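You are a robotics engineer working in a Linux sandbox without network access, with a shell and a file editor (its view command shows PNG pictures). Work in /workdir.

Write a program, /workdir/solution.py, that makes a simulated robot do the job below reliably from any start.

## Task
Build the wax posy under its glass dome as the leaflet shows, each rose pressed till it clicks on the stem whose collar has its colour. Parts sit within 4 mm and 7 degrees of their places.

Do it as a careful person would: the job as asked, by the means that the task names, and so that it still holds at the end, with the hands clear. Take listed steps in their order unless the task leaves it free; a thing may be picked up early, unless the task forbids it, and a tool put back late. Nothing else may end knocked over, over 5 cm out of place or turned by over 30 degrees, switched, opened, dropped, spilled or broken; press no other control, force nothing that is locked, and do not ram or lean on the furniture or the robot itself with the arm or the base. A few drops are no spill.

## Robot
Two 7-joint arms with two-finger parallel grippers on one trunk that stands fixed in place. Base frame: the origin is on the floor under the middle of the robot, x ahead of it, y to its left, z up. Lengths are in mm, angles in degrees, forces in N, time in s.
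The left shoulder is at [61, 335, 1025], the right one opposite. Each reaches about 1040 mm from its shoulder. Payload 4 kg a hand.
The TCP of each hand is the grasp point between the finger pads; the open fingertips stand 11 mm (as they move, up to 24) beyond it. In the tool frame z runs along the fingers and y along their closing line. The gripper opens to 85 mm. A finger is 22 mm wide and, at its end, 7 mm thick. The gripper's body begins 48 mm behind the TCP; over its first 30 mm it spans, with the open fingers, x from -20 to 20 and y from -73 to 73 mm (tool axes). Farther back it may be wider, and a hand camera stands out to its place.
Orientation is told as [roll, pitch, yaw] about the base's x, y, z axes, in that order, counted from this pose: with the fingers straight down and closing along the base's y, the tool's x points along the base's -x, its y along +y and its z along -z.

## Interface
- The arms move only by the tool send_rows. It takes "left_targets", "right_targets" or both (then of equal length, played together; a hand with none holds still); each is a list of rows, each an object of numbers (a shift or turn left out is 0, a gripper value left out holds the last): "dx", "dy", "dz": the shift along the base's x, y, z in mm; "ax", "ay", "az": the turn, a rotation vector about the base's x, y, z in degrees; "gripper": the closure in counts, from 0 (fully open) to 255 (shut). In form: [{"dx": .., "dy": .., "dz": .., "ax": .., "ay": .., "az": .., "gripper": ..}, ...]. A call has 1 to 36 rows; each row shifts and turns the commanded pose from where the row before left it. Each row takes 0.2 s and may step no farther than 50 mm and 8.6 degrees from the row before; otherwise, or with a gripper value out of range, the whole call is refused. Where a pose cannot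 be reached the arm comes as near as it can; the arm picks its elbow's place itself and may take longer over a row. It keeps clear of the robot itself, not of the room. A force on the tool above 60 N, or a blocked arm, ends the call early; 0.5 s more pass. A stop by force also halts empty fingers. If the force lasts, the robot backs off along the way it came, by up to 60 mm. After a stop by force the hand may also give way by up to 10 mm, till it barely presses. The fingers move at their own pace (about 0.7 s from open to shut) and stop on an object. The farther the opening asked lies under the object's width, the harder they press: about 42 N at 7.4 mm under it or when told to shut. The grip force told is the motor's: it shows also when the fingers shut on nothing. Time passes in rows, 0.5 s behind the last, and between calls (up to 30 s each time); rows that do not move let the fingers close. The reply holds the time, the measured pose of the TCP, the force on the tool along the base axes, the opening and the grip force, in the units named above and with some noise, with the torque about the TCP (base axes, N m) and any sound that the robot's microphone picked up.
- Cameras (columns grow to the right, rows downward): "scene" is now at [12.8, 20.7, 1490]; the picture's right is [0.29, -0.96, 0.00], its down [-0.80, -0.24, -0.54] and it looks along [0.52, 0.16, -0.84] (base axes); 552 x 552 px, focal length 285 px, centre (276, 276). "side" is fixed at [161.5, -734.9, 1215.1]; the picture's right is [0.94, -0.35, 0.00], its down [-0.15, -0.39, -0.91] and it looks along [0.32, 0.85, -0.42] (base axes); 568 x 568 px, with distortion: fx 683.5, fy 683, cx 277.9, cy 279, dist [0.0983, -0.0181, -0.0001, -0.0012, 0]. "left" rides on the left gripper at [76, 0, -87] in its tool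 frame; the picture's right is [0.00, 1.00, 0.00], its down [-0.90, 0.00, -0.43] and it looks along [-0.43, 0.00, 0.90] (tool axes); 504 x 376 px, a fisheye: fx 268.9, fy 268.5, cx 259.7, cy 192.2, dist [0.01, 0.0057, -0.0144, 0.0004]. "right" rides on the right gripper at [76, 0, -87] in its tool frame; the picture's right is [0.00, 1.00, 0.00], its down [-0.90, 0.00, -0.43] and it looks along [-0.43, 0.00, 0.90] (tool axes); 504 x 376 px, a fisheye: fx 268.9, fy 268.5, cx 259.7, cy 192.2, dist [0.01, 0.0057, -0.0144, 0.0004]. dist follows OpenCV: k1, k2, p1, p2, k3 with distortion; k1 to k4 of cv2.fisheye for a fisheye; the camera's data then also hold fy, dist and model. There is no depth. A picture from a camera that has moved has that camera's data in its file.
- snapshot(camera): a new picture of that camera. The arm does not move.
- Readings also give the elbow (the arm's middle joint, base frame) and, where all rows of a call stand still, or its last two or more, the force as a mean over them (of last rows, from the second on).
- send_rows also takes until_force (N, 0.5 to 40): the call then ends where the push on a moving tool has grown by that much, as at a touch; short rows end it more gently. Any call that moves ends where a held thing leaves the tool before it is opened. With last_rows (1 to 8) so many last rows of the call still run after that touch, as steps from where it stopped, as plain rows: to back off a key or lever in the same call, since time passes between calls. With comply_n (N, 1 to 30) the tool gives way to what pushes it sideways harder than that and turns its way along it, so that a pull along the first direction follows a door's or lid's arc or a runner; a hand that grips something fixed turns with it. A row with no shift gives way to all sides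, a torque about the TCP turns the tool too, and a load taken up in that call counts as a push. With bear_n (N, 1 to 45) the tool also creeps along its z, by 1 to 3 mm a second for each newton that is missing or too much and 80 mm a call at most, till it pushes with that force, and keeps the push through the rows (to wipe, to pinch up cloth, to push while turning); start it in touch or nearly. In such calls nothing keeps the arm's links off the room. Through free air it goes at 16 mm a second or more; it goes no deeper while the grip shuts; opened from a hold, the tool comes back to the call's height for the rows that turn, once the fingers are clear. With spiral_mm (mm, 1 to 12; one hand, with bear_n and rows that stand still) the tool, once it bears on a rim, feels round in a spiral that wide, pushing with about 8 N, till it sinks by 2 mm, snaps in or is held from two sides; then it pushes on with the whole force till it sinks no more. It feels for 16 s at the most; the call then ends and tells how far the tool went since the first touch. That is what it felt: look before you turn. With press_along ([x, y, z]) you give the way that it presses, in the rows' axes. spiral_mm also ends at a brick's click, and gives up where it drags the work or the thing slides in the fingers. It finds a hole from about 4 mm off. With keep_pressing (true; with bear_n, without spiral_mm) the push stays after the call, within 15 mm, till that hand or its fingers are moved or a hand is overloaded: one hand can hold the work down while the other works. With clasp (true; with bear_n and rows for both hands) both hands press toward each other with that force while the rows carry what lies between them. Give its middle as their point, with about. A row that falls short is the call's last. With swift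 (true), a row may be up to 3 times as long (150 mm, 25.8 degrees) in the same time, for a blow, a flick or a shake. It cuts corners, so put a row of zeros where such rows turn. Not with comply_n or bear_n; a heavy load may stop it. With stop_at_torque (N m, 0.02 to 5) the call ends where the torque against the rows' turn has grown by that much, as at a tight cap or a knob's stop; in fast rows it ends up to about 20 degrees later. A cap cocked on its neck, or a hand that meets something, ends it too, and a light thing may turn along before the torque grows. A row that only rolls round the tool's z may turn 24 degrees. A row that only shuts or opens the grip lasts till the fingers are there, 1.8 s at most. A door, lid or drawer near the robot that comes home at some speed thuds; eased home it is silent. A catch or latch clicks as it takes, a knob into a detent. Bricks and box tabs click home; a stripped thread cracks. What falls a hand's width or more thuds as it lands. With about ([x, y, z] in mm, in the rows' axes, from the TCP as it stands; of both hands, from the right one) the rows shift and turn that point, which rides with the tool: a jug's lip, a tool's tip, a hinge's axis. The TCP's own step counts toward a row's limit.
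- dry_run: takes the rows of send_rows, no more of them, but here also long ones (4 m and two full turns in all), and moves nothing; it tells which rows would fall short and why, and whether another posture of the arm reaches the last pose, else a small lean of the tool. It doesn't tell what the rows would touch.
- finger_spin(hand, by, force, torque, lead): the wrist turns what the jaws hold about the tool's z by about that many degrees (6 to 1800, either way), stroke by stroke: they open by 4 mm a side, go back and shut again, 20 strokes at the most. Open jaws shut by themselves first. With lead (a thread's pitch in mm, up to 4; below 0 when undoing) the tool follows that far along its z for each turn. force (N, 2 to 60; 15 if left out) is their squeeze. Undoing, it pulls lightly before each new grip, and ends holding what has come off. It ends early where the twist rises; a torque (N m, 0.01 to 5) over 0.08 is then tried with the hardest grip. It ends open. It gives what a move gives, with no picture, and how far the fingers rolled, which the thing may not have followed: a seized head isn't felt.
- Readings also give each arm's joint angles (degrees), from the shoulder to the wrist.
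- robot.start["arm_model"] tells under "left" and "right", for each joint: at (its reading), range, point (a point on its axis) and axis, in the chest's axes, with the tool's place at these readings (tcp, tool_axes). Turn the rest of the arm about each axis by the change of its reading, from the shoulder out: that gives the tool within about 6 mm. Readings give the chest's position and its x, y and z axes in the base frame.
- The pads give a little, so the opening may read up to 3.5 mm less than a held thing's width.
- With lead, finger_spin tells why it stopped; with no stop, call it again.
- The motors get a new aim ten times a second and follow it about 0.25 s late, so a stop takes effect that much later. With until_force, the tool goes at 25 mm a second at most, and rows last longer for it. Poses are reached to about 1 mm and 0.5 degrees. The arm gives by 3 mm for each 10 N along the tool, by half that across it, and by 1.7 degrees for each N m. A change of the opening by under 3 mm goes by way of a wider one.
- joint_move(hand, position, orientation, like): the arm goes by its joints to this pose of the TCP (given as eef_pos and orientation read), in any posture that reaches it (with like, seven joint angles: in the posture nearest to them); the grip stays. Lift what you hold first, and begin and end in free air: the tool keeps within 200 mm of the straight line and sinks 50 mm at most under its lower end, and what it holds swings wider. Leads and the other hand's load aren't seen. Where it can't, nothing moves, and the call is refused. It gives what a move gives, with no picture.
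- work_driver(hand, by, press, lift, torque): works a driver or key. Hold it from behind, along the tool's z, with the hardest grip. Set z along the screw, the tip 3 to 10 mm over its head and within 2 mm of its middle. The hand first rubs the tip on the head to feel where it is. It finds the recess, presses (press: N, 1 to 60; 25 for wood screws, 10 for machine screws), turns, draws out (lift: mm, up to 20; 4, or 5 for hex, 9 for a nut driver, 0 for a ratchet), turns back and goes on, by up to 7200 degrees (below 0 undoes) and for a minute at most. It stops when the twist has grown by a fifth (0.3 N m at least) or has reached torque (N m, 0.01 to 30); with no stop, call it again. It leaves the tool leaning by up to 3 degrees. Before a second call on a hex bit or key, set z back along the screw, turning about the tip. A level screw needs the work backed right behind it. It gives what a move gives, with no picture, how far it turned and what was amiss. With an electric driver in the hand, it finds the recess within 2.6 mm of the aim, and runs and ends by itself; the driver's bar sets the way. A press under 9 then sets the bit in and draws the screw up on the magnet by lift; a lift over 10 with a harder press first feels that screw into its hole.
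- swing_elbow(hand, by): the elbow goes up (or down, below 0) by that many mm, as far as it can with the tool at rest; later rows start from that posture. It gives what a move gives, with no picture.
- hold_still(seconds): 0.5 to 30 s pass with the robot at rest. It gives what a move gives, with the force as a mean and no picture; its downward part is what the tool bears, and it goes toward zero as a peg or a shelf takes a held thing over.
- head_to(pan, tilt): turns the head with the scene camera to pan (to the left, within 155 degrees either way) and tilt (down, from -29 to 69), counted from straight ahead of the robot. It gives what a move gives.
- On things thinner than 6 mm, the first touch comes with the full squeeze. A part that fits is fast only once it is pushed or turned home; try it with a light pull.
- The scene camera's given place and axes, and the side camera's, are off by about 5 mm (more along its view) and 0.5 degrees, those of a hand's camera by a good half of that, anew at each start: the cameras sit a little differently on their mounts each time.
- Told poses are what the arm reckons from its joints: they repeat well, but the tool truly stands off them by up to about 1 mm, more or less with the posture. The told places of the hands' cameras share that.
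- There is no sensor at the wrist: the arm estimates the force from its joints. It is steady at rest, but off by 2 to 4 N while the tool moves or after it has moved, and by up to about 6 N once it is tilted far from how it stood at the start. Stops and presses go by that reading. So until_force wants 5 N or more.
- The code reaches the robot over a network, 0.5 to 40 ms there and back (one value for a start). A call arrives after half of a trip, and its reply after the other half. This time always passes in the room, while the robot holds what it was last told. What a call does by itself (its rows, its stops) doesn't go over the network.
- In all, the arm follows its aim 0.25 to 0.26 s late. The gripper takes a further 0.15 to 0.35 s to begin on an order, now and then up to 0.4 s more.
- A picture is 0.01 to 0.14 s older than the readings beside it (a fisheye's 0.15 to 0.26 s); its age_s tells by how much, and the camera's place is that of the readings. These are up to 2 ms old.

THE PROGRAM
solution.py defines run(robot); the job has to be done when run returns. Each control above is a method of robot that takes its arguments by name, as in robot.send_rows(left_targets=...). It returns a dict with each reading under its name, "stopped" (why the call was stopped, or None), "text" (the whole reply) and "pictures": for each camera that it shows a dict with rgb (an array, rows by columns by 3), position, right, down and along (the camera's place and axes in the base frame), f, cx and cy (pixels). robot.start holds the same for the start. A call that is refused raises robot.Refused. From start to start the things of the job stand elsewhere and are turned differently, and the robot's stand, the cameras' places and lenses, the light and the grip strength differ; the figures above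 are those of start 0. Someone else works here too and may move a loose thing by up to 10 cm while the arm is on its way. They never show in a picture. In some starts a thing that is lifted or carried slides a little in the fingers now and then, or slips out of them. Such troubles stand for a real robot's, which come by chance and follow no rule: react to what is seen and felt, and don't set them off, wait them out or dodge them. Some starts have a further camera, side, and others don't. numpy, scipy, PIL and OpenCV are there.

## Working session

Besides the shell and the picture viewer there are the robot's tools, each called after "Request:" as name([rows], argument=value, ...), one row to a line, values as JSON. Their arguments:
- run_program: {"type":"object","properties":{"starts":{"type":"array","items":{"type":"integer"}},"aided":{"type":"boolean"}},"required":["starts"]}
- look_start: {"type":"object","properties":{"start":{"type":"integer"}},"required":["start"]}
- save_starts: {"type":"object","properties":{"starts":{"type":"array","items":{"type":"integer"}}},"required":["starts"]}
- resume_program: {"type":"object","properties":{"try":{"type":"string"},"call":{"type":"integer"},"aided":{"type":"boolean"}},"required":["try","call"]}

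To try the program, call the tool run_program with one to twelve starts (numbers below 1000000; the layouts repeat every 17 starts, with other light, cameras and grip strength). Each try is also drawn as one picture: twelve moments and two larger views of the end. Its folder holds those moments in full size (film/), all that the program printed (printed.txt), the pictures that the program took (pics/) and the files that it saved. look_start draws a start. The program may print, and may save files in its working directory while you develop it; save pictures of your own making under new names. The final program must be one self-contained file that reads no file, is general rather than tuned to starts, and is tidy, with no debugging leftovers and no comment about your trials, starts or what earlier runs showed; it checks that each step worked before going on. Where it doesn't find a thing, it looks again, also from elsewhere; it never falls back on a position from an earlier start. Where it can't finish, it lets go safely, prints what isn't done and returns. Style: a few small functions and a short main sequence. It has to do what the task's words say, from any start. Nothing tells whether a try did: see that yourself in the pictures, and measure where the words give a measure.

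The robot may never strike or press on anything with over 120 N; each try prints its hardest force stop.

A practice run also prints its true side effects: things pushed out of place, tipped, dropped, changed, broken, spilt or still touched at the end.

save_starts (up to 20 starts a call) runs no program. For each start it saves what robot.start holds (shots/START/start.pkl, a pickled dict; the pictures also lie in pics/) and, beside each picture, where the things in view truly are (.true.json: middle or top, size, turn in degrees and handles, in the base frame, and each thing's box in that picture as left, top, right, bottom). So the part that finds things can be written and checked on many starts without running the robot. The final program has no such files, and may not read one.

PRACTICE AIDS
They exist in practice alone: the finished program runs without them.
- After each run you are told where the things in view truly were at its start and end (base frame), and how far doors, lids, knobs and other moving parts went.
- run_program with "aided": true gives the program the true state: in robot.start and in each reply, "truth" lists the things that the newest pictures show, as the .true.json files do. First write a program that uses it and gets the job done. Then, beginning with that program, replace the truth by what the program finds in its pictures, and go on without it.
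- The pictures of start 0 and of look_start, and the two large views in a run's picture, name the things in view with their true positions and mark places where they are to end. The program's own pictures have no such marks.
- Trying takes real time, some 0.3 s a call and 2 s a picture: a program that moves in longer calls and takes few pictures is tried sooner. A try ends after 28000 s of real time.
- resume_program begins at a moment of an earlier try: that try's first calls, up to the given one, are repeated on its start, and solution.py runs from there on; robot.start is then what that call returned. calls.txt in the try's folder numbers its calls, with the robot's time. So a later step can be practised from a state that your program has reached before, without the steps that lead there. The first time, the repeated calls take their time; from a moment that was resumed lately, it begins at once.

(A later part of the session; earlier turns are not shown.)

View /workdir/pics/s.png

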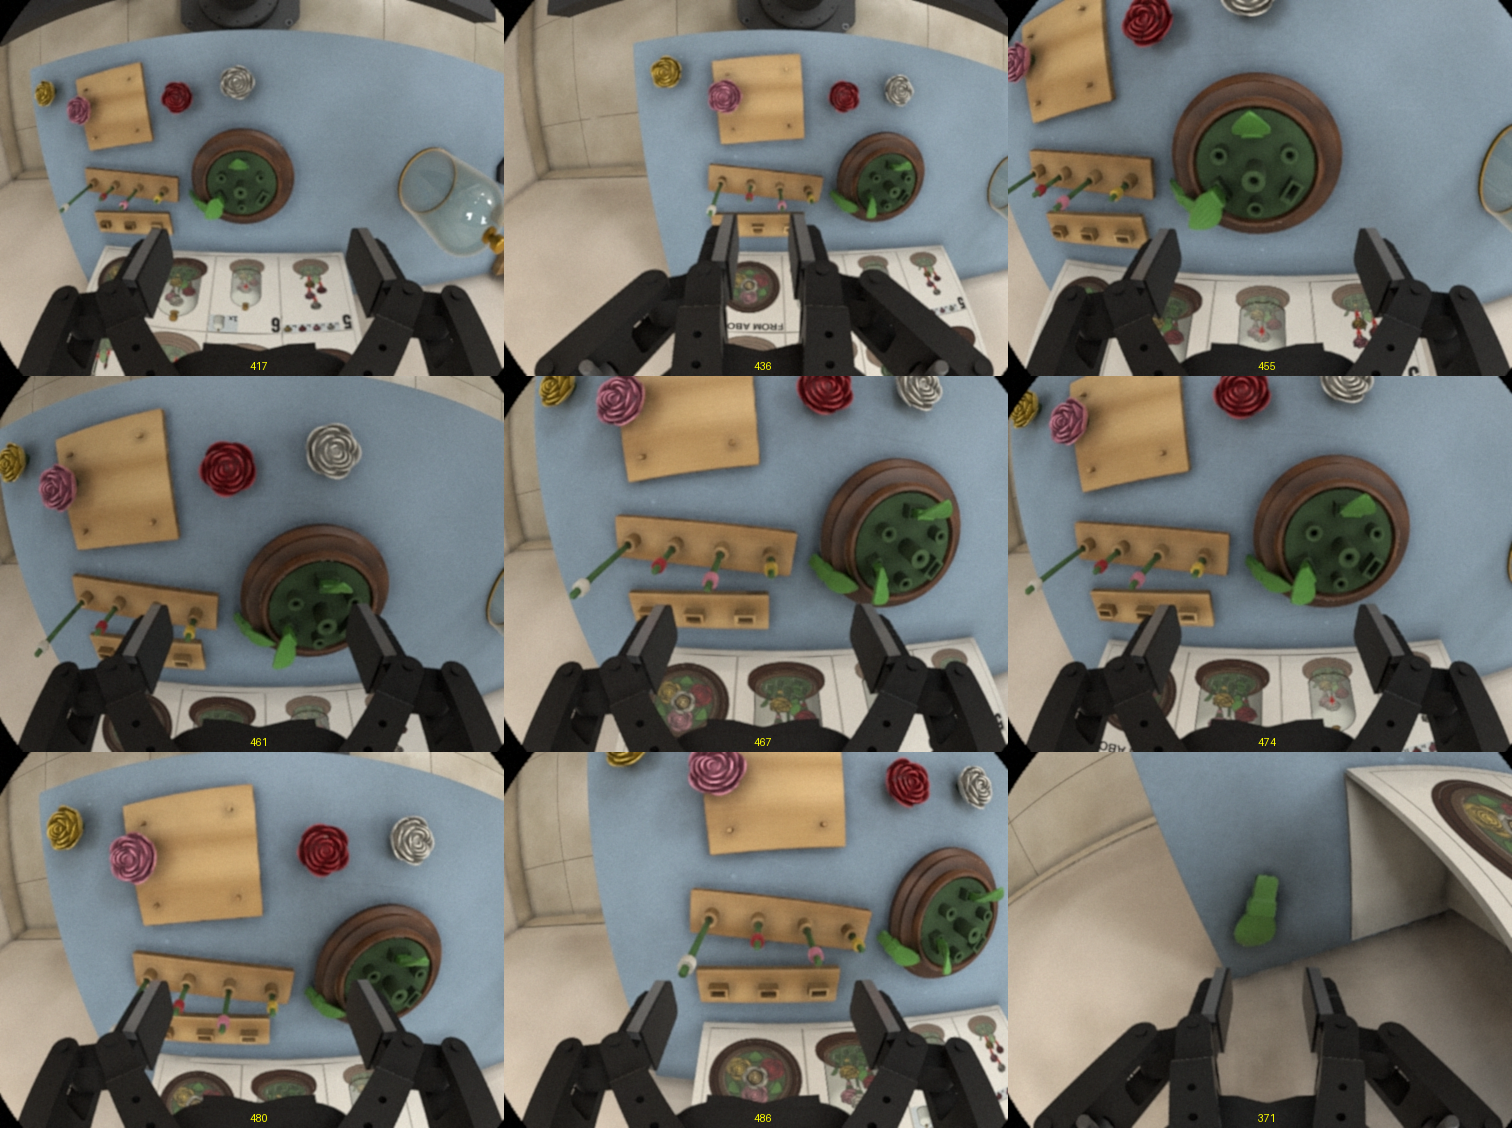

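```bash
cd /workdir; cat src/40_scene.py src/45_map.py; cat dev/w.py
```

```text
# ---------------------------------------------------------------- the parts, and finding them

class Part:
    """A piece of the kit. It is found by the patch of its colour that lies round its mark, and held at its grip."""
    rests = [(0, 0)]                # tilts in which it comes to rest, each with the height of what it rests on
    turns = [0]                     # headings to try while it stands upright
    odd_rests = []                  # further ways of lying, to try when it is looked at closely
    spins = range(0, 360, 15)       # turns about its axis that change nothing
    leans = (20, 28, 12, 36, 44)    # angles of the hand to its axis, the best first
    pinches = (0,)                  # how far along its axis from the grip it may also be pinched
    bite = 6                        # how far from the fingertips it is held
    depth, leeway = 9, (5, 9)       # how far it goes into its seat, and by what shift and turn it may seem off there
    clicks = False                  # whether it is pressed on till it clicks
    least, sure = 0.6, 0.84         # the scores from which it counts as found, and as needing no closer look
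    hovers = (90, 45)               # heights over its seat from which to measure first the hold and then the seat
    slack = (2.5, .7, 2.5, 1.5, 4, 2)   # how far it may shift and turn in the fingers, in the tool's axes
    play = (4, 4, 2, 0.1, 0.1, 0)       # how far it may shift and turn in its seat, in its own axes
    # where to try it in turn: so far ahead of its seat, aside of it and twisted
    probes = ((0, 0, 0), (0, 0, 0), (2, 0, 0), (-2, 0, 0), (0, 2, 0), (0, -2, 0), (3.5, 0, 0), (-3.5, 0, 0))

    def __init__(self, name, shape, colour, mark, radius, grip=None, width=0):
        self.name, self.shape, self.colour, self.radius, self.width = name, shape, colour, radius, width
        self.mark, self.grip, self.wax = np.array(mark, float), np.array(grip or mark, float), WAX.get(colour, colour)
        self.corners = np.vstack([piece.corners for piece in shape if piece.colour != 'cover'])
        self.held_shape = self.seated_shape = self.bulk = shape
        self.pose, self.support, self.done, self.doubtful, self.clicked = None, None, False, False, False
        self.score, self.merit, self.grasps_tried, self.missed_at, self.laid_at = 0, 0, [], [], []

    def forget(self):
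        self.pose, self.merit = None, 0

    def placed(self, R, spot, floor):
        """The pose in which the part, turned by R, touches a floor of that height with its mark over the spot."""
        return pose(R, np.r_[spot[:2] - (R @ self.mark)[:2], floor - (self.corners @ R[2]).min()])

    def resting(self, tilt, turn, spot, floor):
        return self.placed(rot(z=turn) @ rot(x=-tilt), spot, floor)

    @cached_property
    def lyings(self):
        """The tilts and orientations in which the part can lie on the bare table."""
        tilts = [tilt for tilt, floor in self.rests if not floor]
        return [(tilt, pose(rot(x=-tilt) @ rot(z=spin))) for tilt, spin in product(tilts, self.spins)]

    def seats(self):
        return [seat @ pose(rot(z=spin)) for seat in self.places() for spin in self.spins]

    def is_seated(self):
        shift, turn = self.leeway
        return any(np.linalg.norm(apply(self.pose - seat, self.mark)) < shift and turn_between(seat, self.pose) < turn
                   for seat in self.seats())

    def has_its_colour(self, T, views):
        return True

    def refresh(self, views, freedom=1):
        """Measures the part anew where it stands; tells whether it is still there."""
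        T, share = fit(self.seated_shape, self.pose, views, np.multiply(self.play, freedom))
        if share > 0.3 and abs(T[2, 3] - self.pose[2, 3]) < 4:
            self.pose = T
        return self.pose is T


class Base(Part):
    def __init__(self):
        super().__init__('base', BASE_SHAPE, 'walnut', (0, 0, 18), 68)


class Holder(Part):
    turns, spins, leans = range(0, 120, 20), (0, 120, 240), (0, 12, 20, -12, 28)
    odd_rests, hovers, leeway = [(0, 10), (0, 27)], (60, 35), (5, 4)
    play = (4, 4, 2, 0.3, 0.3, 3)

    def __init__(self, base):
        super().__init__('holder', holder_shape(False), 'green', (0, 0, 8), 46, (0, 0, 27), 16)
        self.support, self.seated_shape = base, holder_shape(True)

    def places(self):
        return [pose(p=self.support.pose[:3, 3] + 18 * UP)]

    def refresh(self, views):
        """The holder's heading can be told only while most of it is in sight."""
        in_sight = fit(self.seated_shape, self.pose, views, self.play)[1] > 0.6
        return super().refresh(views, (1, 1, 1, 0, 0, in_sight))

    def righted(self, T):
        """A pose that moves with the holder while that is turned to the leaflet's heading."""
        return turned(T, rot(z=-wrap(heading(self.pose[:3, 0]), 120)), self.pose[:3, 3])

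    def place(self, circle, direction):
        """The floor of the socket that lies in this direction from the middle."""
        turn = wrap(heading(self.pose[:3, 0]), 120) + direction
        return pose(rot(z=turn - 90), self.pose[:3, 3] + circle * toward(turn) + 6 * UP)


class Leaf(Part):
    rests = [(73, 0), (73, 10), (-115, 0), (-115, 10)]
    odd_rests = list(product((55, 73, 90, -80, -110), (2, 8, 14, 22, 32)))
    turns, spins, leans, depth = range(0, 360, 20), (0,), (28, 36, 20, 44, 14, 56), 11
    pinches, slack, play = (0, -8, -17, 5, -26), (2.5, .7, 2.5, 4.5, 4, 6), (1, 1, 1.5, 4, 3, 4)
    probes = ((0, 0, 0), (0, 0, 0), (0, 0, 4), (0, 0, -4), (1.5, 0, 0), (-1.5, 0, 0), (0, 1.5, 0), (0, -1.5, 0))

    def __init__(self, holder, leaves):
        super().__init__('leaf', leaf_shape(), 'leaf', (0, 3, 33), 10, (0, 3, 34), 22.8)
        self.support, self.leaves = holder, leaves

    def places(self):
        slots = [self.support.place(SLOT_CIRCLE, direction) for direction in SLOTS]
        filled = [leaf.pose[:3, 3] for leaf in self.leaves if leaf.done]
        return [slot for slot in slots if all(np.linalg.norm(slot[:3, 3] - foot) > 20 for foot in filled)]


class Stem(Part):
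    rests = [(0, 10), (87, 0), (87, 10)]
    odd_rests = list(product((50, 70, 90, 110), (2, 10, 22, 32)))
    least, sure = 0.38, 0.5
    slack, play = (.8, .7, 2.5, 1.5, 4, 2), (0.7, 0.7, 1, 3, 3, 0)

    def __init__(self, holder, colour):
        self.length, self.direction = STEMS[colour]
        super().__init__(colour + ' stem', stem_shape(colour, self.length, 12), WAX[colour], (0, 0, self.length - 12),
                         4.5, width=9.6)
        self.depth, self.pinches = 26 if self.direction is None else 13, range(0, 8 - self.length, -10)
        self.support, self.hovers = holder, (min(150, 2.2 * self.length), self.depth + 30)
        self.held_shape = stem_shape(colour, self.length)
        self.seated_shape = stem_shape(colour, self.length, self.depth)
        self.bulk = self.shape + [Piece('cover', lathe((5.5, self.length), count=12))]

    def places(self):
        return [self.support.place(0 if self.direction is None else SOCKET_CIRCLE, self.direction or 0)]

    def pivot(self):
        """The point in the socket about which the stem can tip."""
        return apply(self.places()[0], self.depth / 2 * UP)

    def has_its_colour(self, T, views):
        """Red and pink collars differ only in how deep their colour is."""
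        return (presence(self, T, views, 'deep rosy') > 0.3 * presence(self, T, views)) == self.name.startswith('red')

    def refresh(self, views):
        holder_seen = self.support.refresh(views)
        self.pose = pose(self.pose[:3, :3], self.places()[0][:3, 3])
        seen = super().refresh(views) and presence(self, self.pose, views) > 0.3
        if not seen:
            self.pose = self.places()[0]
        return seen or holder_seen


class Rose(Part):
    rests = list(product((0, 60, -180), (0, 10)))
    odd_rests = list(product((30, 60, 100, 140, 180), (2, 12, 22, 32)))
    bite, depth, hovers, clicks = 10, 8, (60, 36), True
    play, leeway = (0.5, 0.5, 0.5, 3, 3, 0), (8, 9)

    def __init__(self, stem, colour):
        super().__init__(colour + ' rose', rose_shape(colour), colour, (0, 0, 23), 18, (0, 0, 25), 38)
        self.support = stem

    def places(self):
        return [pose(p=apply(self.support.pose, self.support.length * UP) - self.depth * UP)]

    def refresh(self, views):
        """Measures how far the rose has tipped with its stem from the upright."""
        stem = self.support
        stem.support.refresh(views)
        stem.pose = stem.places()[0]
        self.pose, share = fit(self.shape, self.places()[0], views, self.play, pose(p=stem.pivot()))
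        return share > 0.3

    def righted(self, T):
        """A pose that moves with the rose while its stem is stood upright in the socket."""
        pivot = self.support.pivot()
        return turned(T, swing(apply(self.pose, self.mark) - pivot, UP), pivot)


class Dome(Part):
    leans, bite, hovers = (0, 12, 20, -12, 28), 11, (150, 22)
    play = (3, 3, 3, 1, 1, 0)

    def __init__(self, base):
        super().__init__('dome', DOME_SHAPE, 'yellow', (0, 0, 174), 11, (0, 0, 176), 22)
        self.support = base

    def places(self):
        return [pose(p=self.support.pose[:3, 3] + 17.5 * UP)]


def presence(part, T, views, colour=None):
    """How much of the patch round a part's mark shows this colour, or else its own."""
    mark, shares = apply(T, part.mark), []
    for view in views:
        size = part.radius * view.focal[0] / np.linalg.norm(mark - view.eye[:3, 3])
        pixels = view.pixels(mark) + size * lathe((0.5, 0), (0.85, 0), count=16)[:, :2]
        shares += list(view.sample(view.masks[colour or part.colour], pixels)[view.sample(view.free, pixels) > 0.9])
    return np.mean(shares) if shares else 0.


def patches(part, views, heights, allowed):
    """Places, the likeliest first, at which all views show a patch of the part's colour and size."""
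    spots = []
    for view in views:
        mask = cv2.morphologyEx(view.masks[part.colour], cv2.MORPH_CLOSE, np.ones((3, 3)))
        depth = cv2.GaussianBlur(cv2.distanceTransform(mask, cv2.DIST_L2, 5), (0, 0), 1.5)
        peaks = np.argwhere((depth == cv2.dilate(depth, np.ones((7, 7)))) & (depth * view.free > 0.07 * part.radius))
        spots += [view.at_height(peaks[:, ::-1], z) for z in heights]
    spots = np.vstack(spots)
    spots, best = spots[allowed(spots)][:30000], []
    if not len(spots):
        return best
    votes, voters = 0, 0.5
    for view in views:
        pixels = view.pixels(spots)
        size = part.radius * view.focal[0] / np.linalg.norm(spots - view.eye[:3, 3], axis=1)
        rings = (pixels[:, None] + size[:, None, None] * ring[:, :2]
                 for ring in (lathe((0.3, 0), (0.7, 0), count=8), lathe((1.6, 0), count=16)))
        inner, outer = (view.sample(view.masks[part.colour], ring).mean(1) for ring in rings)
        free = view.sample(view.free, pixels)
        votes, voters = votes + free * (inner - outer), voters + free
    score = votes / voters
    while score.max() > min(0.35, 0.017 * part.radius) and len(best) < 10:
        best.append(spots[score.argmax()])
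        score[apart(spots, best[-1]) < max(part.radius, 12)] = 0
    return best


Match = namedtuple('Match', 'score pose usual')
Ground = namedtuple('Ground', 'height relief')


def settle(part, guess, views, ground, usual=True):
    """Fits a part that lies about: at the height and tilt of the guess or, unless it lies as usual, in any way."""
    mark, upright = apply(guess, part.mark), guess[2, 2] > 0.99
    turn = 0 if upright and len(part.turns) == 1 else 10
    reach = min(12, 2600 / min(np.linalg.norm(view.eye[:3, 3] - mark) for view in views))
    spread = [4, 4, 0, 0, 0, turn] if usual else [4, 4, 3, 6, 6, turn]
    T, share = fit(part.shape, guess, views, spread, pose(p=mark), reach)
    corners = apply(T, part.corners)
    afloat, sunk = (corners[:, 2] - ground.relief[cells(corners)]).min(), ground.height - corners[:, 2].min()
    likely = 0.03 * usual + 0.03 * upright - 0.02 * np.clip(max(afloat, sunk) - 5, 0, 15)
    return Match(0.6 * overlap(part.shape, T, views) + 0.4 * share + likely, T, usual)


def improve(part, match, views, ground):
    """Tries a part that lies in an odd way rolled and tipped in all ways, for as long as that helps."""
    middle = part.corners.mean(0)
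    for _ in range(3):
        centre, across = apply(match.pose, middle), unit(np.cross(match.pose[:3, 2] + [1e-3, 0, 0], UP))
        turns = [rot(*tip * across) @ match.pose[:3, :3] @ rot(z=roll) for tip in (0, -20, 20, -40, 40)
                 for roll in range(0, 360, 30 * len(part.spins))]
        guesses = [pose(R, centre - R @ middle + up * UP) for R in turns for up in (0, -5, 5)]
        guesses = best_first((overlap(part.shape, T, views), T) for T in guesses)[:8]
        better = best_first(settle(part, T, views, ground, False) for _, T in guesses)[0]
        if better.score < match.score + 0.01:
            break
        match = better
    return match


def telling(views, spot):
    """Up to four views that show the spot from close by and from different sides."""
    ways = {view: view.eye[:3, 3] - spot for view in views if view.sees(spot[None])[0]}
    chosen = sorted(ways, key=lambda view: np.linalg.norm(ways[view]))[:1]
    while len(chosen) < min(4, len(ways)):
        chosen.append(max(ways, key=lambda view: min(angle(ways[view], ways[other]) for other in chosen)
                          / np.linalg.norm(ways[view]) ** 3))
    return chosen


def recognise(part, views, ground, allowed, rests):
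    """What may be the part in these views, lying in one of these ways or nearly so; the best match first."""
    heights = [apply(part.resting(tilt, 0, UP, ground.height + floor), part.mark)[2] for tilt, floor in rests]
    found = []
    for spot in patches(part, views, heights, allowed):
        near, guesses = telling(views, spot), []
        for (tilt, floor), height in zip(rests, heights):
            if abs(height - spot[2]) < 13 and near:
                centre = near[0].at_height(near[0].pixels(spot), height)
                turns = range(0, 360, 20) if tilt % 180 else part.turns
                poses = [part.resting(tilt, turn, centre, ground.height + floor) for turn in turns]
                scores = np.array([overlap(part.shape, T, near) for T in poses])
                peaks = (scores >= np.roll(scores, 1)) & (scores >= np.roll(scores, -1)) | (tilt == 0)
                guesses += [Match(scores[i], poses[i], (tilt, floor) in part.rests) for i in np.flatnonzero(peaks)]
        guesses = best_first(guesses)[:max(6, len(rests) // 2)]
        if guesses and guesses[0].score > max([0.1] + [0.45 * score for score, *_ in found]):
            matches = best_first(settle(part, guess.pose, near, ground) for guess in guesses if guess.usual)
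            matches += [settle(part, match.pose, near, ground) for match in matches[:1]]
            if not matches or matches[-1].score < 0.9:
                matches += [settle(part, guess.pose, near, ground, False) for guess in guesses]
            found += [(match.score, match, near) for match in best_first(matches)[:1]
                      if part.has_its_colour(match.pose, near)]
    found = best_first(found)
    if found and found[0][0] < part.sure and len(rests) > len(part.rests):
        return best_first(improve(part, match, near, ground) for _, match, near in found[:2])
    return [match for _, match, _ in found]


# ---------------------------------------------------------------- the table and what stands on it

CELL = 2
GRID = np.dstack(np.meshgrid(np.arange(100., 1000, CELL), np.arange(-600., 800, CELL), [0.], indexing='ij'))[..., :3]


def disc(radius):
    return cv2.getStructuringElement(cv2.MORPH_ELLIPSE, (2 * round(radius / CELL) + 1,) * 2)


def opened(mask, radius):
    return cv2.morphologyEx(np.uint8(mask), cv2.MORPH_OPEN, disc(radius))


def cells(points):
    index = np.clip(np.round((points[..., :2] - GRID[0, 0, :2]) / CELL), 0, np.array(GRID.shape[:2]) - 1).astype(int)
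    return index[..., 0], index[..., 1]


def distances(point):
    return apart(GRID, point)


def blobs(mask):
    """The connected areas of a mask, the largest first."""
    _, labels, stats, _ = cv2.connectedComponentsWithStats(np.uint8(mask))
    return [labels == i for i in 1 + np.argsort(-stats[1:, cv2.CC_STAT_AREA])]


def from_above(views, colour, z):
    """For each cell of the grid, how many views show that colour there at that height, and how many see it."""
    shown, seen = 0, 0
    for view in views:
        pixels = view.pixels(GRID + z * UP)
        free = view.sample(view.free, pixels) > 0.9
        shown, seen = shown + free * view.sample(view.masks[colour], pixels), seen + free
    return shown, seen


def emboss(relief, shape, T):
    """Raises a map of heights to the top of a shape."""
    layer = np.zeros_like(relief)
    slices = []
    for piece in shape:
        corners = apply(T, piece.corners)
        slices += [(level, corners[corners[:, 2] > level - 1]) for level in np.unique(np.ceil(corners[:, 2]))]
    for level, corners in best_first(slices)[::-1]:
        cv2.fillConvexPoly(layer, cv2.convexHull(np.int32(np.c_[cells(corners)[::-1]])), float(level))
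    np.maximum(relief, layer, out=relief)


def find_rest(blob, views, height):
    """Shape and pose of the wooden rest that best explains an area of the map."""
    corners = cv2.boxPoints(cv2.minAreaRect(np.float32(GRID[blob, :2])))
    short, long = sorted((corners[1] - corners[0], corners[2] - corners[1]), key=np.linalg.norm)
    guess = pose(rot(z=heading(long) + 90), [*corners.mean(0), height])
    near = sorted(views, key=lambda view: np.linalg.norm(view.eye[:3, 3] - guess[:3, 3]))[:4]
    fits = [(shape, *fit(shape[:1], guess @ pose(p=[0, slide, 0]), near, [4, 8, 1, 0, 0, 3]))
            for shape in (REST_SHAPES[:1] if np.linalg.norm(short) > 70 else REST_SHAPES[1:]) for slide in (-12, 0, 12)]
    return best_first((share + overlap(shape[:1], T, near), shape, T) for shape, T, share in fits)[0][1:]


def find_leaflet(blob):
    """For each cell, how far it lies behind the foot of the leaflet whose shadow in the map is the blob."""
    columns = np.flatnonzero(blob.any(0))
    y, front = GRID[0, columns, 1], GRID[blob[:, columns].argmax(0), 0, 0]
    slope, start = siegelslopes(front, y)
    behind = GRID[..., 0] - start - slope * GRID[..., 1] + 6
    ends = GRID[blob & (abs(behind - 60) < 30), 1]
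    return np.where(abs(GRID[..., 1] - (ends.min() + ends.max()) / 2) < np.ptp(ends) / 2 + 4, behind, -1)


class Table:
    """Maps of what stays put: the table's top, the rests, the leaflet, the wall and other people's things."""

    def __init__(self, views, base):
        self.height, self.middle = base[2, 3], base[:3, 3]
        self.bare = blobs(opened(from_above(views, 'table', self.height)[0] > 0.9, 4))[0]
        top = cv2.fillConvexPoly(np.uint8(self.bare), cv2.convexHull(cv2.findNonZero(np.uint8(self.bare))), 1)
        shown, seen = from_above(views, 'wood', self.height + 9)
        wood = cv2.morphologyEx(opened((shown > 0.45 * seen + 0.5) * top, 3), cv2.MORPH_CLOSE, np.ones((1, 21)))
        self.taken = (top > 0) & ~self.bare & (wood == 0) & (distances(self.middle) > 80)
        behind = find_leaflet(blobs(opened(self.taken, 25))[0])
        self.taken &= behind < 0
        self.top = (cv2.dilate(top, disc(14)) > 0) & (behind < 14)
        self.relief = np.float32(self.height + np.clip(behind / np.tan(np.radians(12)), 0, 300))
        self.relief[(cv2.dilate(top, disc(4)) == 0) & (behind < 0)] -= 15
        self.relief[GRID[..., 0] > GRID[top > 0, 0].max() - 4] = 2000
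        for blob in blobs(wood):
            if blob.sum() * CELL ** 2 > 2500:
                emboss(self.relief, *find_rest(blob, views, self.height))

    def holds(self, points):
        return self.top[cells(points)] & (apart(points, self.middle) < KIT_RADIUS)

    def add_strangers(self, parts):
        """Whatever large thing is no part of the kit is given a wide berth."""
        for part in parts:
            if part.pose is not None:
                self.taken &= distances(part.pose[:3, 3]) > 50 + np.ptp(part.corners[:, 0]) / 2
        self.relief = np.maximum(self.relief, opened(self.taken, 16) * np.float32(self.height + 140))


# rebuilds the World of a run as it was just before look number i (or after the last look, with i=None)
exec(open('/workdir/dev/t10.py').read().split("def world_of")[0])
def rebuild(run,i,busy=None):
    L=log(run); W=World(FR()); last=max(k for k in range(i+1) if 'sweep' in L[k]['tag']); first=last
    while 'sweep' in L[first-1]['tag']: first-=1
    first=max(first,last-9); f='/tmp/tab_%s_%d.pkl'%(run,last)
    nxt=L[min(i+1,len(L)-1)]
    for p,T,d in zip(W.parts,nxt['poses'],nxt['done']): p.pose=T; p.done=d; p.score=0.8
    if not os.path.exists(f):
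        t=Table([view(run,k) for k in range(first,last+1)],W.base.pose)
        ref=next((l['poses'] for l in L[last+1:] if 'sweep' not in l['tag']),nxt['poses'])
        t.add_strangers([types.SimpleNamespace(pose=T,corners=p.corners) for p,T in zip(W.parts,ref)]); pickle.dump(t.__dict__,open(f,'wb'))
    W.table=Table.__new__(Table); W.table.__dict__=pickle.load(open(f,'rb'))
    W.busy=W.arms[L[i]['cam']=='right']; W.busy.pose=L[i]['pose']; W.busy.opening=L[i]['opening']
    return W
def dumped(path):
    import gzip; d=pickle.load(gzip.open('/workdir/runs/'+path,'rb')); W=World(FR()); W.table=Table.__new__(Table); W.table.__dict__=d['table']; W.table.middle=d['poses'][0][:3,3]
    for p,T,done in zip(W.parts,d['poses'],d['done']): p.pose=T; p.done=done; p.score=0.8
    for a,T,j in zip(W.arms,d['arms'],d['joints']): a.pose=T; a.joints=j
    W.busy=W.arms[d['busy']]; return W
def why(W,p,direct,n=5):
    room=Room(W,p); t0=time.time()
    G=sorted(direct_grasps(p,p.pose) if direct else rough_grasps(p),key=itemgetter(0))
    F=sorted(fitting(W,room,p,G),key=itemgetter(0))
    R=[(hand,o,a) for c,hand,o in G for a in W.arms if a.strain(hand)<1]
    print(p.name,'direct' if direct else 'rough',len(G),'reach',len(R),'fit',len(F),'best gap %.1f'%max([-99]+[room.gap(a,h,o,min(o-7,p.width)) for h,o,a in R]),'%.1fs'%(time.time()-t0))
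    for cost,arm,hand,o in F[:n]:
        hold=inverse(hand)@p.pose; t0=time.time()
        goals=[g for *_,g in seatings(room,arm,p,hold,hand)] if direct else list(islice(lay_downs(W,room,arm,p,hold,hand),2))
        there,s=room.route(arm,arm.pose,moved(hand,70*UP),o)
        on=[room.route(arm,hand,moved(g,45*UP),p.width,apply(hold,p.corners)) for g in goals[:2]]
        print('   ',arm.side,'%.1f'%cost,arm.course(hand).round(),'there z %.0f s %.2f'%(there[-2][2,3],s),'goals',len(goals),['z %.0f s %.2f'%(w[-2][2,3],s) for w,s in on],'%.1fs'%(time.time()-t0))
def relief_pic(W,centre,half=50,size=300,without=None):
    i,j=cells(np.asarray(centre,float)); R=np.pad(Room(W,without).relief,half,mode='edge')[i:i+2*half,j:j+2*half]
    return np.ascontiguousarray(cv2.resize(cv2.applyColorMap(np.uint8(np.clip((R-740)*4,0,255)),cv2.COLORMAP_JET)[::-1,::-1,::-1],(size,size),interpolation=cv2.INTER_NEAREST))
```

```bash
cd /workdir; cat src/30_arm.py; cat dev/hook.py; grep -n "" runs/038_start185066/calls.txt | sed -n '345,372p' | cut -c1-170
```

```text
# ---------------------------------------------------------------- arms

UPPER_ARM, LOWER_ARM, WRIST_TO_TCP = 421, 314, 310


class Mishap(Exception):
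    """A step did not go as planned."""


class Arm:
    """One arm. A hand's course is [x, y, z, yaw, lean x, lean y], with the yaw unwrapped as the wrist turns."""

    def __init__(self, robot, side):
        self.robot, self.side = robot, side
        self.sign = 1 if side == 'left' else -1
        self.shoulder = np.array([61., 335. * self.sign, 1025.])
        self.parking = pose(hand_turn(90 * self.sign), [390, 550 * self.sign, 1000])
        self.mount, self.table_colour = np.eye(4), None
        self.errand = None                                  # the part that it last went for
        self.part, self.hold, self.held_at = None, None, 0  # the part that it holds, its pose there and the opening
        self.read(robot.start)

    def read(self, reply):
        turn = Rotation.from_euler('xyz', reply[self.side + '_orientation'], degrees=True).as_matrix()
        self.pose = pose(turn @ FINGERS_DOWN, reply[self.side + '_eef_pos'])
        self.opening = reply[self.side + '_opening']
        self.joints, self.elbow = reply[self.side + '_joint angles'], reply[self.side + '_elbow']
        if self.errand and self.errand.clicks and 'snap' in str(reply.get('heard')):
            self.errand.clicked = True

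    def call(self, control, **arguments):
        try:
            reply = control(**arguments)
        except self.robot.Refused as refusal:
            raise Mishap(f'a move was refused: {refusal}') from refusal
        self.read(reply)
        return reply

    def holds(self):
        return self.part is not None and self.opening > max(2, self.held_at - 5)

    def span(self, T):
        """From the shoulder to the wrist."""
        return T[:3, 3] - WRIST_TO_TCP * T[:3, 2] - self.shoulder

    def top_elbow(self, T):
        """The highest place that the elbow can have with the hand at this pose."""
        way, length = unit(self.span(T)), np.linalg.norm(self.span(T))
        along = (UPPER_ARM ** 2 - LOWER_ARM ** 2 + length ** 2) / (2 * length)
        return self.shoulder + along * way + np.sqrt(max(0, UPPER_ARM ** 2 - along ** 2)) * unit(UP - way[2] * way)

    def strain(self, T):
        """How near a pose brings the arm to its limits, to flipping a joint or to the robot; over 1 is too near."""
        span, upper_arm = self.span(T), self.top_elbow(T) - self.shoulder
        roll = self.course(T)[3] - heading(span) - 180 * self.sign
        least_bend = angle(span, T[:3, 2]) - angle(span, span - upper_arm)
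        across = -min(self.sign * T[1, 3], self.sign * (self.shoulder + span)[1])
        other_shoulder = np.linalg.norm(span + [0, 2 * self.shoulder[1], 0])
        mast = np.linalg.norm(self.shoulder[:2] + np.outer((0.4, 0.55, 0.7, 0.85, 1), span[:2]), axis=1).min()
        return max(abs(np.linalg.norm(span) - 488) / 215, abs(roll) / 165, angle(span - upper_arm, T[:3, 2]) / 116,
                   1.2 - least_bend / 60, 1.2 - upper_arm[:2] @ unit(span[:2]) / 200,
                   across / 200 - 0.6, 2 - other_shoulder / 150, 2 - mast / 60)

    def course(self, T, near=None):
        lean = swing(UP, -T[:3, 2])
        yaw = heading((lean.T @ T[:3, :3] @ FINGERS_DOWN)[:, 0])
        near = heading(self.span(T)) + 180 * self.sign if near is None else near
        return np.r_[T[:3, 3], near + wrap(yaw - near), rotvec(lean)[:2]]

    def path(self, start, targets, step, turn, least=1):
        """Poses on straight lines through the targets, turning the way that the wrist allows."""
        roll = self.joints[6] / 2 if start is self.pose else 0
        here, poses = self.course(start, heading(self.span(start)) + (180 - roll) * self.sign), []
        for target in targets:
            there = self.course(target, here[3] if abs(wrap(self.course(target)[3] - here[3])) < 10 else None)
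            count = int(np.ceil(max(least, *np.linalg.norm((there - here).reshape(2, 3), axis=1) / [step, turn])))
            poses += [pose(rot(*course[4:]) @ rot(z=course[3]) @ FINGERS_DOWN, course[:3])
                      for course in np.linspace(here, there, count + 1)[1:]]
            here = there
        return poses

    def rows(self, poses):
        changes = [np.r_[b[:3, 3] - a[:3, 3], rotvec(b[:3, :3] @ a[:3, :3].T)]
                   for a, b in zip([self.pose] + poses, poses)]
        return [dict(zip(('dx', 'dy', 'dz', 'ax', 'ay', 'az'), map(float, change))) for change in changes]

    def reaches(self, targets):
        try:
            reply = self.robot.dry_run(**{self.side + '_targets': self.rows(self.path(self.pose, targets, 300, 40))})
        except self.robot.Refused:
            return False
        return 'every row is in reach' in reply['text']

    def send(self, rows):
        for i in range(0, len(rows), 36):
            reply = self.call(self.robot.send_rows, **{self.side + '_targets': rows[i:i + 36]})
            if reply['stopped']:
                raise Mishap(f'the {self.side} arm was stopped: {reply["stopped"]}')
            if self.part and not self.holds():
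                raise Mishap(f'the {self.part.name} is no longer held')

    def touch(self, target):
        """Goes gently to a pose close by, unless something is in the way; returns how far it stays from it."""
        rows = self.rows(self.path(self.pose, [target], 15, 3))
        self.call(self.robot.send_rows, **{self.side + '_targets': rows[:36]}, until_force=12)
        return shift_between(self.pose, target)

    def go(self, *targets, step=40):
        for target in targets:
            self.send(self.rows(self.path(self.pose, [target], step, step / 5)))
            if shift_between(self.pose, target) > 9 or turn_between(self.pose, target) > 4:
                raise Mishap(f'the {self.side} arm fell short')

    def grip(self, opening):
        self.send([{'gripper': float(np.clip(255 * (1 - opening / 85), 0, 255))}])

    def rise(self, height):
        self.send(self.rows(self.path(self.pose, [moved(self.pose, max(0, height) * UP)], 20, 5)))

    def unwind(self):
        """If the wrist or the shoulder has flipped over, goes by the joints to the parking place."""
        _, shoulder, upper_arm, _, forearm, wrist, _ = self.joints
        if min(shoulder + 5, wrist, 120 - abs(upper_arm), 140 - abs(forearm)) < 0:
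            self.rise(1010 - self.pose[2, 3])
            try:
                self.call(self.robot.joint_move, hand=self.side, position=list(self.parking[:3, 3]),
                          orientation=[0, 0, 90 * self.sign], like=[-28, 14, 0, 101, 0, 65, 118])
            except Mishap:
                print(f'The {self.side} arm goes on in an awkward posture.')

    def raise_elbow(self):
        sag = self.top_elbow(self.pose)[2] - self.elbow[2]
        if sag > 40:
            self.call(self.robot.swing_elbow, hand=self.side, by=float(sag))

    def look(self):
        """Takes a picture once the arm has come to rest."""
        self.send([{}] * 2)
        return View(self, self.robot.snapshot(camera=self.side)['pictures'][self.side])




# ======================================================== development hooks
import pickle, sys, time, traceback, inspect as inspect_
MAX_MISHAPS, MAX_T, STOP_AT, P_DROP, PERTURB, PRESET = 6, 2600, None, 0.15, 0, None
_run = run
def run(robot):
    LOG, F, S = [], open('trace.txt', 'w'), dict(t=0., truth=[], W=None, n=0)
    np.set_printoptions(suppress=True, linewidth=220, precision=1)
    G = globals()
    def note(*a): print('%6.1f' % S['t'], *a, file=F, flush=True)
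    def six(T): return np.r_[T[:3, 3], rotvec(T[:3, :3])]
    def where(): return '<'.join([f.function for f in inspect_.stack(0)[2:9] if f.function not in ('w', 'run', '<genexpr>', '<lambda>')][:3])
    NAMES = {'base': 'walnut base', 'holder': 'green stem holder', 'leaf': 'wax leaf', 'dome': 'glass dome', 'yellow stem': 'short stem', 'red stem': 'medium stem', 'pink stem': 'long stem', 'white stem': 'tall stem', **{c + ' rose': c + ' wax rose' for c in STEMS}}
    def err(part, T):
        if T is None: return 'None'
        c = apply(T, (0, 6, 24) if part.name == 'leaf' else (0, 0, part.corners[:, 2].max() / 2))
        s = 'at %s tilt %.0f' % (c, angle(T[:3, 2], UP)) + (' yaw %.0f' % heading(T[:3, 0]) if part.name in ('leaf', 'holder') else '')
        tr = [t for t in S['truth'] if t['name'] == NAMES[part.name]]
        if tr:
            t = min(tr, key=lambda t: np.linalg.norm(c - t['centre'])); s += ' ERR %s true tilt %s yaw %s' % (c - t['centre'], t['tilt'], t['yaw'])
        return s
    class Spy:
        Refused, start = robot.Refused, robot.start
        def __getattr__(self, name):
            def call(**k):
                if S['t'] > MAX_T or S['n'] > MAX_MISHAPS: raise KeyboardInterrupt
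                try: r = getattr(robot, name)(**k)
                except robot.Refused as e: note('   REFUSED', name, str(e)[:400], str(k)[:200]); raise
                if name == 'joint_move': note('   joint_move', r['text'][:200].replace('\n', ' | '))
                S['t'] = r.get('clock', S['t'])
                if r.get('truth') is not None and name == 'snapshot': S['truth'] = r['truth']
                if name == 'snapshot': S['pic'] = r['pictures'][k['camera']]
                if name == 'dry_run' and 'every row is in reach' not in r['text']: note('   dry', r['text'][:300].replace('\n', ' | '))
                if name == 'send_rows':
                    x = {a: b for a, b in r.items() if not a.startswith(('left_', 'right_', 'chest', 'head', 'stops so far', 'left joints', 'right joints')) and a not in ('clock', 'text', 'pictures', 'truth') and b}
                    if x: note('   reply', str(x)[:400])
                    S['last'] = r
                    for a, b in k.items():
                        if a.endswith('_targets') and b == [{'dz': -2.5}]: S.setdefault('z', []).append((r[a[:-7] + 'eef_pos'][2], r[a[:-7] + 'ft_force'][2]))
                if name == 'swing_elbow': note('   elbow', round(k['by']))
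                return r
            return call
    def wrap_(owner, name, after, before=None):
        f = getattr(owner, name) if owner else G[name]
        def w(*a, **k):
            pre = before(*a, **k) if before else None
            t0 = time.process_time(); r = f(*a, **k); S['cpu'] = time.process_time() - t0; after(r, pre, *a, **k); return r
        setattr(owner, name, w) if owner else G.__setitem__(name, w)
    def looked(v, pre, arm):
        v.n = len(LOG); W = S['W']
        LOG.append(dict(tag=where(), cam=arm.side, pic=S['pic'], pose=arm.pose, opening=arm.opening, truth=S['truth'], mount=arm.mount, t=S['t'], table=arm.table_colour,
                        part=arm.part and W.parts.index(arm.part), hold=arm.hold, poses=[p.pose for p in W.parts], done=[p.done for p in W.parts]))
        if 'sweep' not in where() or arm.joints[1] < 5: note('  look', v.n, where(), arm.course(arm.pose), 'j', np.int32(arm.joints))
    wrap_(Arm, 'look', looked)
    def made(r, p, W, *a):
        S['W'] = W
        if PRESET:
            W.base.pose, W.base.done, W.busy = pose(p=PRESET[0]), True, None
            for q in W.parts[1:PRESET[1] + 1]: q.pose = q.places()[0]; q.done = True
            for arm in (*W.arms[::-1], None): use(W, arm)
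    wrap_(World, '__init__', made)
    def surveyed(r, p, W):
        S['truth'] = [t for l in LOG[-10:] for t in l['truth']]
        note('SURVEY table %.1f' % W.table.height, 'mounts', [six(a.mount) for a in W.arms], 'cpu %.0f' % S['cpu'])
        for q in W.parts:
            if not q.done: note('    ', q.name, '%.2f' % q.score, 'ODD' if q.doubtful else '', err(q, q.pose))
    wrap_(None, 'survey', surveyed)
    def dump(W, parts):
        S['k'] = S.get('k', 0) + 1
        import gzip
        pickle.dump(dict(table=W.table.__dict__, poses=[p.pose for p in W.parts], done=[p.done for p in W.parts], arms=[a.pose for a in W.arms], joints=[a.joints for a in W.arms], busy=W.arms.index(W.busy), truth=S['truth']), gzip.open('choose%d.pkl' % S['k'], 'wb', 1))
        if parts[0].name == STOP_AT: raise KeyboardInterrupt
    wrap_(None, 'choose', lambda *a: None, dump)
    wrap_(None, 'choose', lambda p, _, W, parts: note('PLAN', S['k'], p.part.name, p.arm.side, 'direct' if p.direct else 'ROUGH', 'cost %.1f' % p.cost, p.arm.course(p.hand), 'open %.0f' % p.opening, 'lean %.0f' % angle(-p.hand[:3, 2], p.part.pose[:3, 2]), 'cpu %.1f' % S['cpu']))
    wrap_(None, 'settle', lambda r, p, *a, **k: S.__setitem__('score', r[0]))
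    wrap_(None, 'still_there', lambda r, pre, W, part, view: note('  still', r, 'score %.2f/%.2f' % (S['score'], part.score), 'moved', apply(part.pose, part.mark) - apply(pre, part.mark), err(part, part.pose)), lambda W, part, view: part.pose)
    wrap_(None, 'inspect', lambda r, pre, W, part: note('INSPECT', part.name, 'score %.2f' % part.score, err(part, part.pose), 'cpu %.0f' % S['cpu']))
    wrap_(None, 'has_slid', lambda r, pre, arm, view: note('  slid', r, 'share %.2f' % S['shares'][-1], apply(S['T'], arm.part.grip) - apply(arm.hold, arm.part.grip), rotvec(S['T'][:3, :3] @ arm.hold[:3, :3].T), err(arm.part, view.hand @ arm.hold)))
    wrap_(None, 'take', lambda r, p, W, plan: note('  take', r, 'opening', plan.arm.opening, 'F', S['last'].get(plan.arm.side + '_ft_force')))
    def fitted_(r, p, *a, **k): S.setdefault('shares', []).append(r[1]); S['shares'] = S['shares'][-9:]; S['T'] = r[0]
    wrap_(None, 'fit', fitted_)
    wrap_(None, 'measure_hold', lambda r, pre, arm, view: note('  hold', 'share %.2f' % max(S['shares']), 'moved', apply(arm.hold, arm.part.grip) - apply(pre, arm.part.grip), rotvec(arm.hold[:3, :3] @ pre[:3, :3].T), err(arm.part, view.hand @ arm.hold)), lambda arm, view: arm.hold)
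    wrap_(Part, 'refresh', lambda r, pre, part, views, *a: note('  refresh', part.name, 'share %.2f' % S['shares'][-1], 'presence %.2f' % presence(part, part.pose, views), 'moved', part.pose[:3, 3] - pre[:3, 3], err(part, part.pose)), lambda part, views, *a: part.pose)
    wrap_(None, 'feel_down', lambda r, pre, arm, hand, *a: note('  feel left %.1f of %d' % (r, arm.part.depth), 'xy', arm.pose[:2, 3] - hand[:2, 3], 'snap' * arm.part.clicked, 'steps', -np.diff([pre] + [z for z, f in S['z']]), 'Fz', np.int32([f for z, f in S['z']][-3:])), lambda arm, *a: S.__setitem__('z', []) or arm.pose[2, 3])
    wrap_(Arm, 'touch', lambda r, pre, arm, T: r > 1.5 and note('  touch left %.1f' % r))
    wrap_(None, 'lay_down', lambda r, pre, W, arm: note('  laid down', arm.course(arm.pose)))
    wrap_(Mishap, '__init__', lambda r, p, e, text: S.__setitem__('n', S['n'] + 1) or note('MISHAP', text, where(), S['W'].busy and (S['W'].busy.course(S['W'].busy.pose), np.int32(S['W'].busy.joints)), S['last']['text'][:900].replace('\n', ' | ')))
    rng = np.random.default_rng(int(abs(sum(robot.start['left_eef_pos']) + sum(robot.start['right_joint angles'])) * 10))
    def drop(arm, what):
        note('INJECT', what, arm.part.name, arm.course(arm.pose)); arm.part.drop = None
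        arm.grip(arm.opening + 14); arm.grip(0)
    def before_put(W, arm):
        p = arm.part
        if not hasattr(p, 'drop'): p.drop = p.name != 'dome' and rng.random() < P_DROP and int(rng.uniform(3, 32))
    wrap_(None, 'put', lambda *a: None, before_put)
    true_up_ = G['true_up']
    def state(W, part):
        t = {x['name']: x for x in S['truth']}; h, q = t.get(NAMES['holder']), t.get(NAMES[part.name])
        est = np.linalg.norm(apply(part.righted(part.pose) - part.pose, part.corners), axis=1).max()
        if not h or not q: return 'est %.1f ?' % est
        y = wrap(h['yaw'] - 30, 120); d = getattr(part.support, 'direction', None)
        so = np.array(h['centre']) + (0 if d is None else 29.1) * toward(y + (d or 0))
        return 'est %.1f true %.1f t%d yaw %d' % (est, apart(np.array(q['centre']), so), q['tilt'], y)
    def true_up(W, arm, part):
        def one(tag):
            a, n = state(W, part), len(LOG); true_up_(W, arm, part)
            if len(LOG) > n or part.clicks: note('TRUE', tag, part.name, a, '->', state(W, part), 'cycles', (len(LOG) - n) // 2)
        one('nat')
        k = sum(p.done for p in W.parts)
        for _ in range(PERTURB * part.clicks or (PERTURB > 0 and k in (6,))):
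            a = rng.uniform(0, 360); real = part.righted; count = [0]
            R = rot(*(1.7 if part.name[0] == 'w' else 3.2) * toward(a)) if part.clicks else rot(z=rng.choice([-6, 6]))
            pivot = part.support.places()[0][:3, 3] + part.support.depth / 2 * UP if part.clicks else part.pose[:3, 3]
            def fake(T):
                count[0] += 1
                return turned(real(T), R, pivot) if count[0] <= 3 else T
            part.righted = fake
            try: true_up_(W, arm, part)
            finally: del part.righted
            one('inj')
    G['true_up'] = true_up
    send_ = Arm.send
    def send(arm, rows):
        n = getattr(arm.part, 'drop', None)
        if n and n <= len(rows): send_(arm, rows[:n]); drop(arm, 'carry')
        elif n: arm.part.drop -= len(rows)
        send_(arm, rows)
    Arm.send = send
    try:
        _run(Spy())
    except KeyboardInterrupt:
        print('ABORTED')
    except Exception:
        note(traceback.format_exc()); print(traceback.format_exc()[-600:])
    finally:
        print('t=%.0f' % S['t']); pickle.dump(LOG, open('log.pkl', 'wb'))
345:345 478.6 s send_rows
346:346 479.4 s send_rows
347:347 481.5 s send_rows
348:348 482.3 s send_rows
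349:349 483.0 s send_rows
350:350 484.0 s send_rows
351:351 484.0 s snapshot
352:352 484.8 s send_rows
353:353 486.1 s send_rows
354:354 486.9 s send_rows
355:355 488.2 s send_rows
356:356 489.2 s send_rows
357:357 489.2 s snapshot
358:358 490.0 s send_rows
359:359 491.4 s send_rows
360:360 492.1 s send_rows
361:361 493.3 s send_rows
362:362 494.2 s send_rows
363:363 494.2 s snapshot
364:364 495.1 s send_rows
365:365 496.2 s send_rows
366:366 496.9 s send_rows
367:367 498.1 s send_rows
368:368 499.0 s send_rows
369:369 499.1 s snapshot
370:370 499.9 s send_rows
371:371 502.8 s send_rows
372:372 503.6 s send_rows
```

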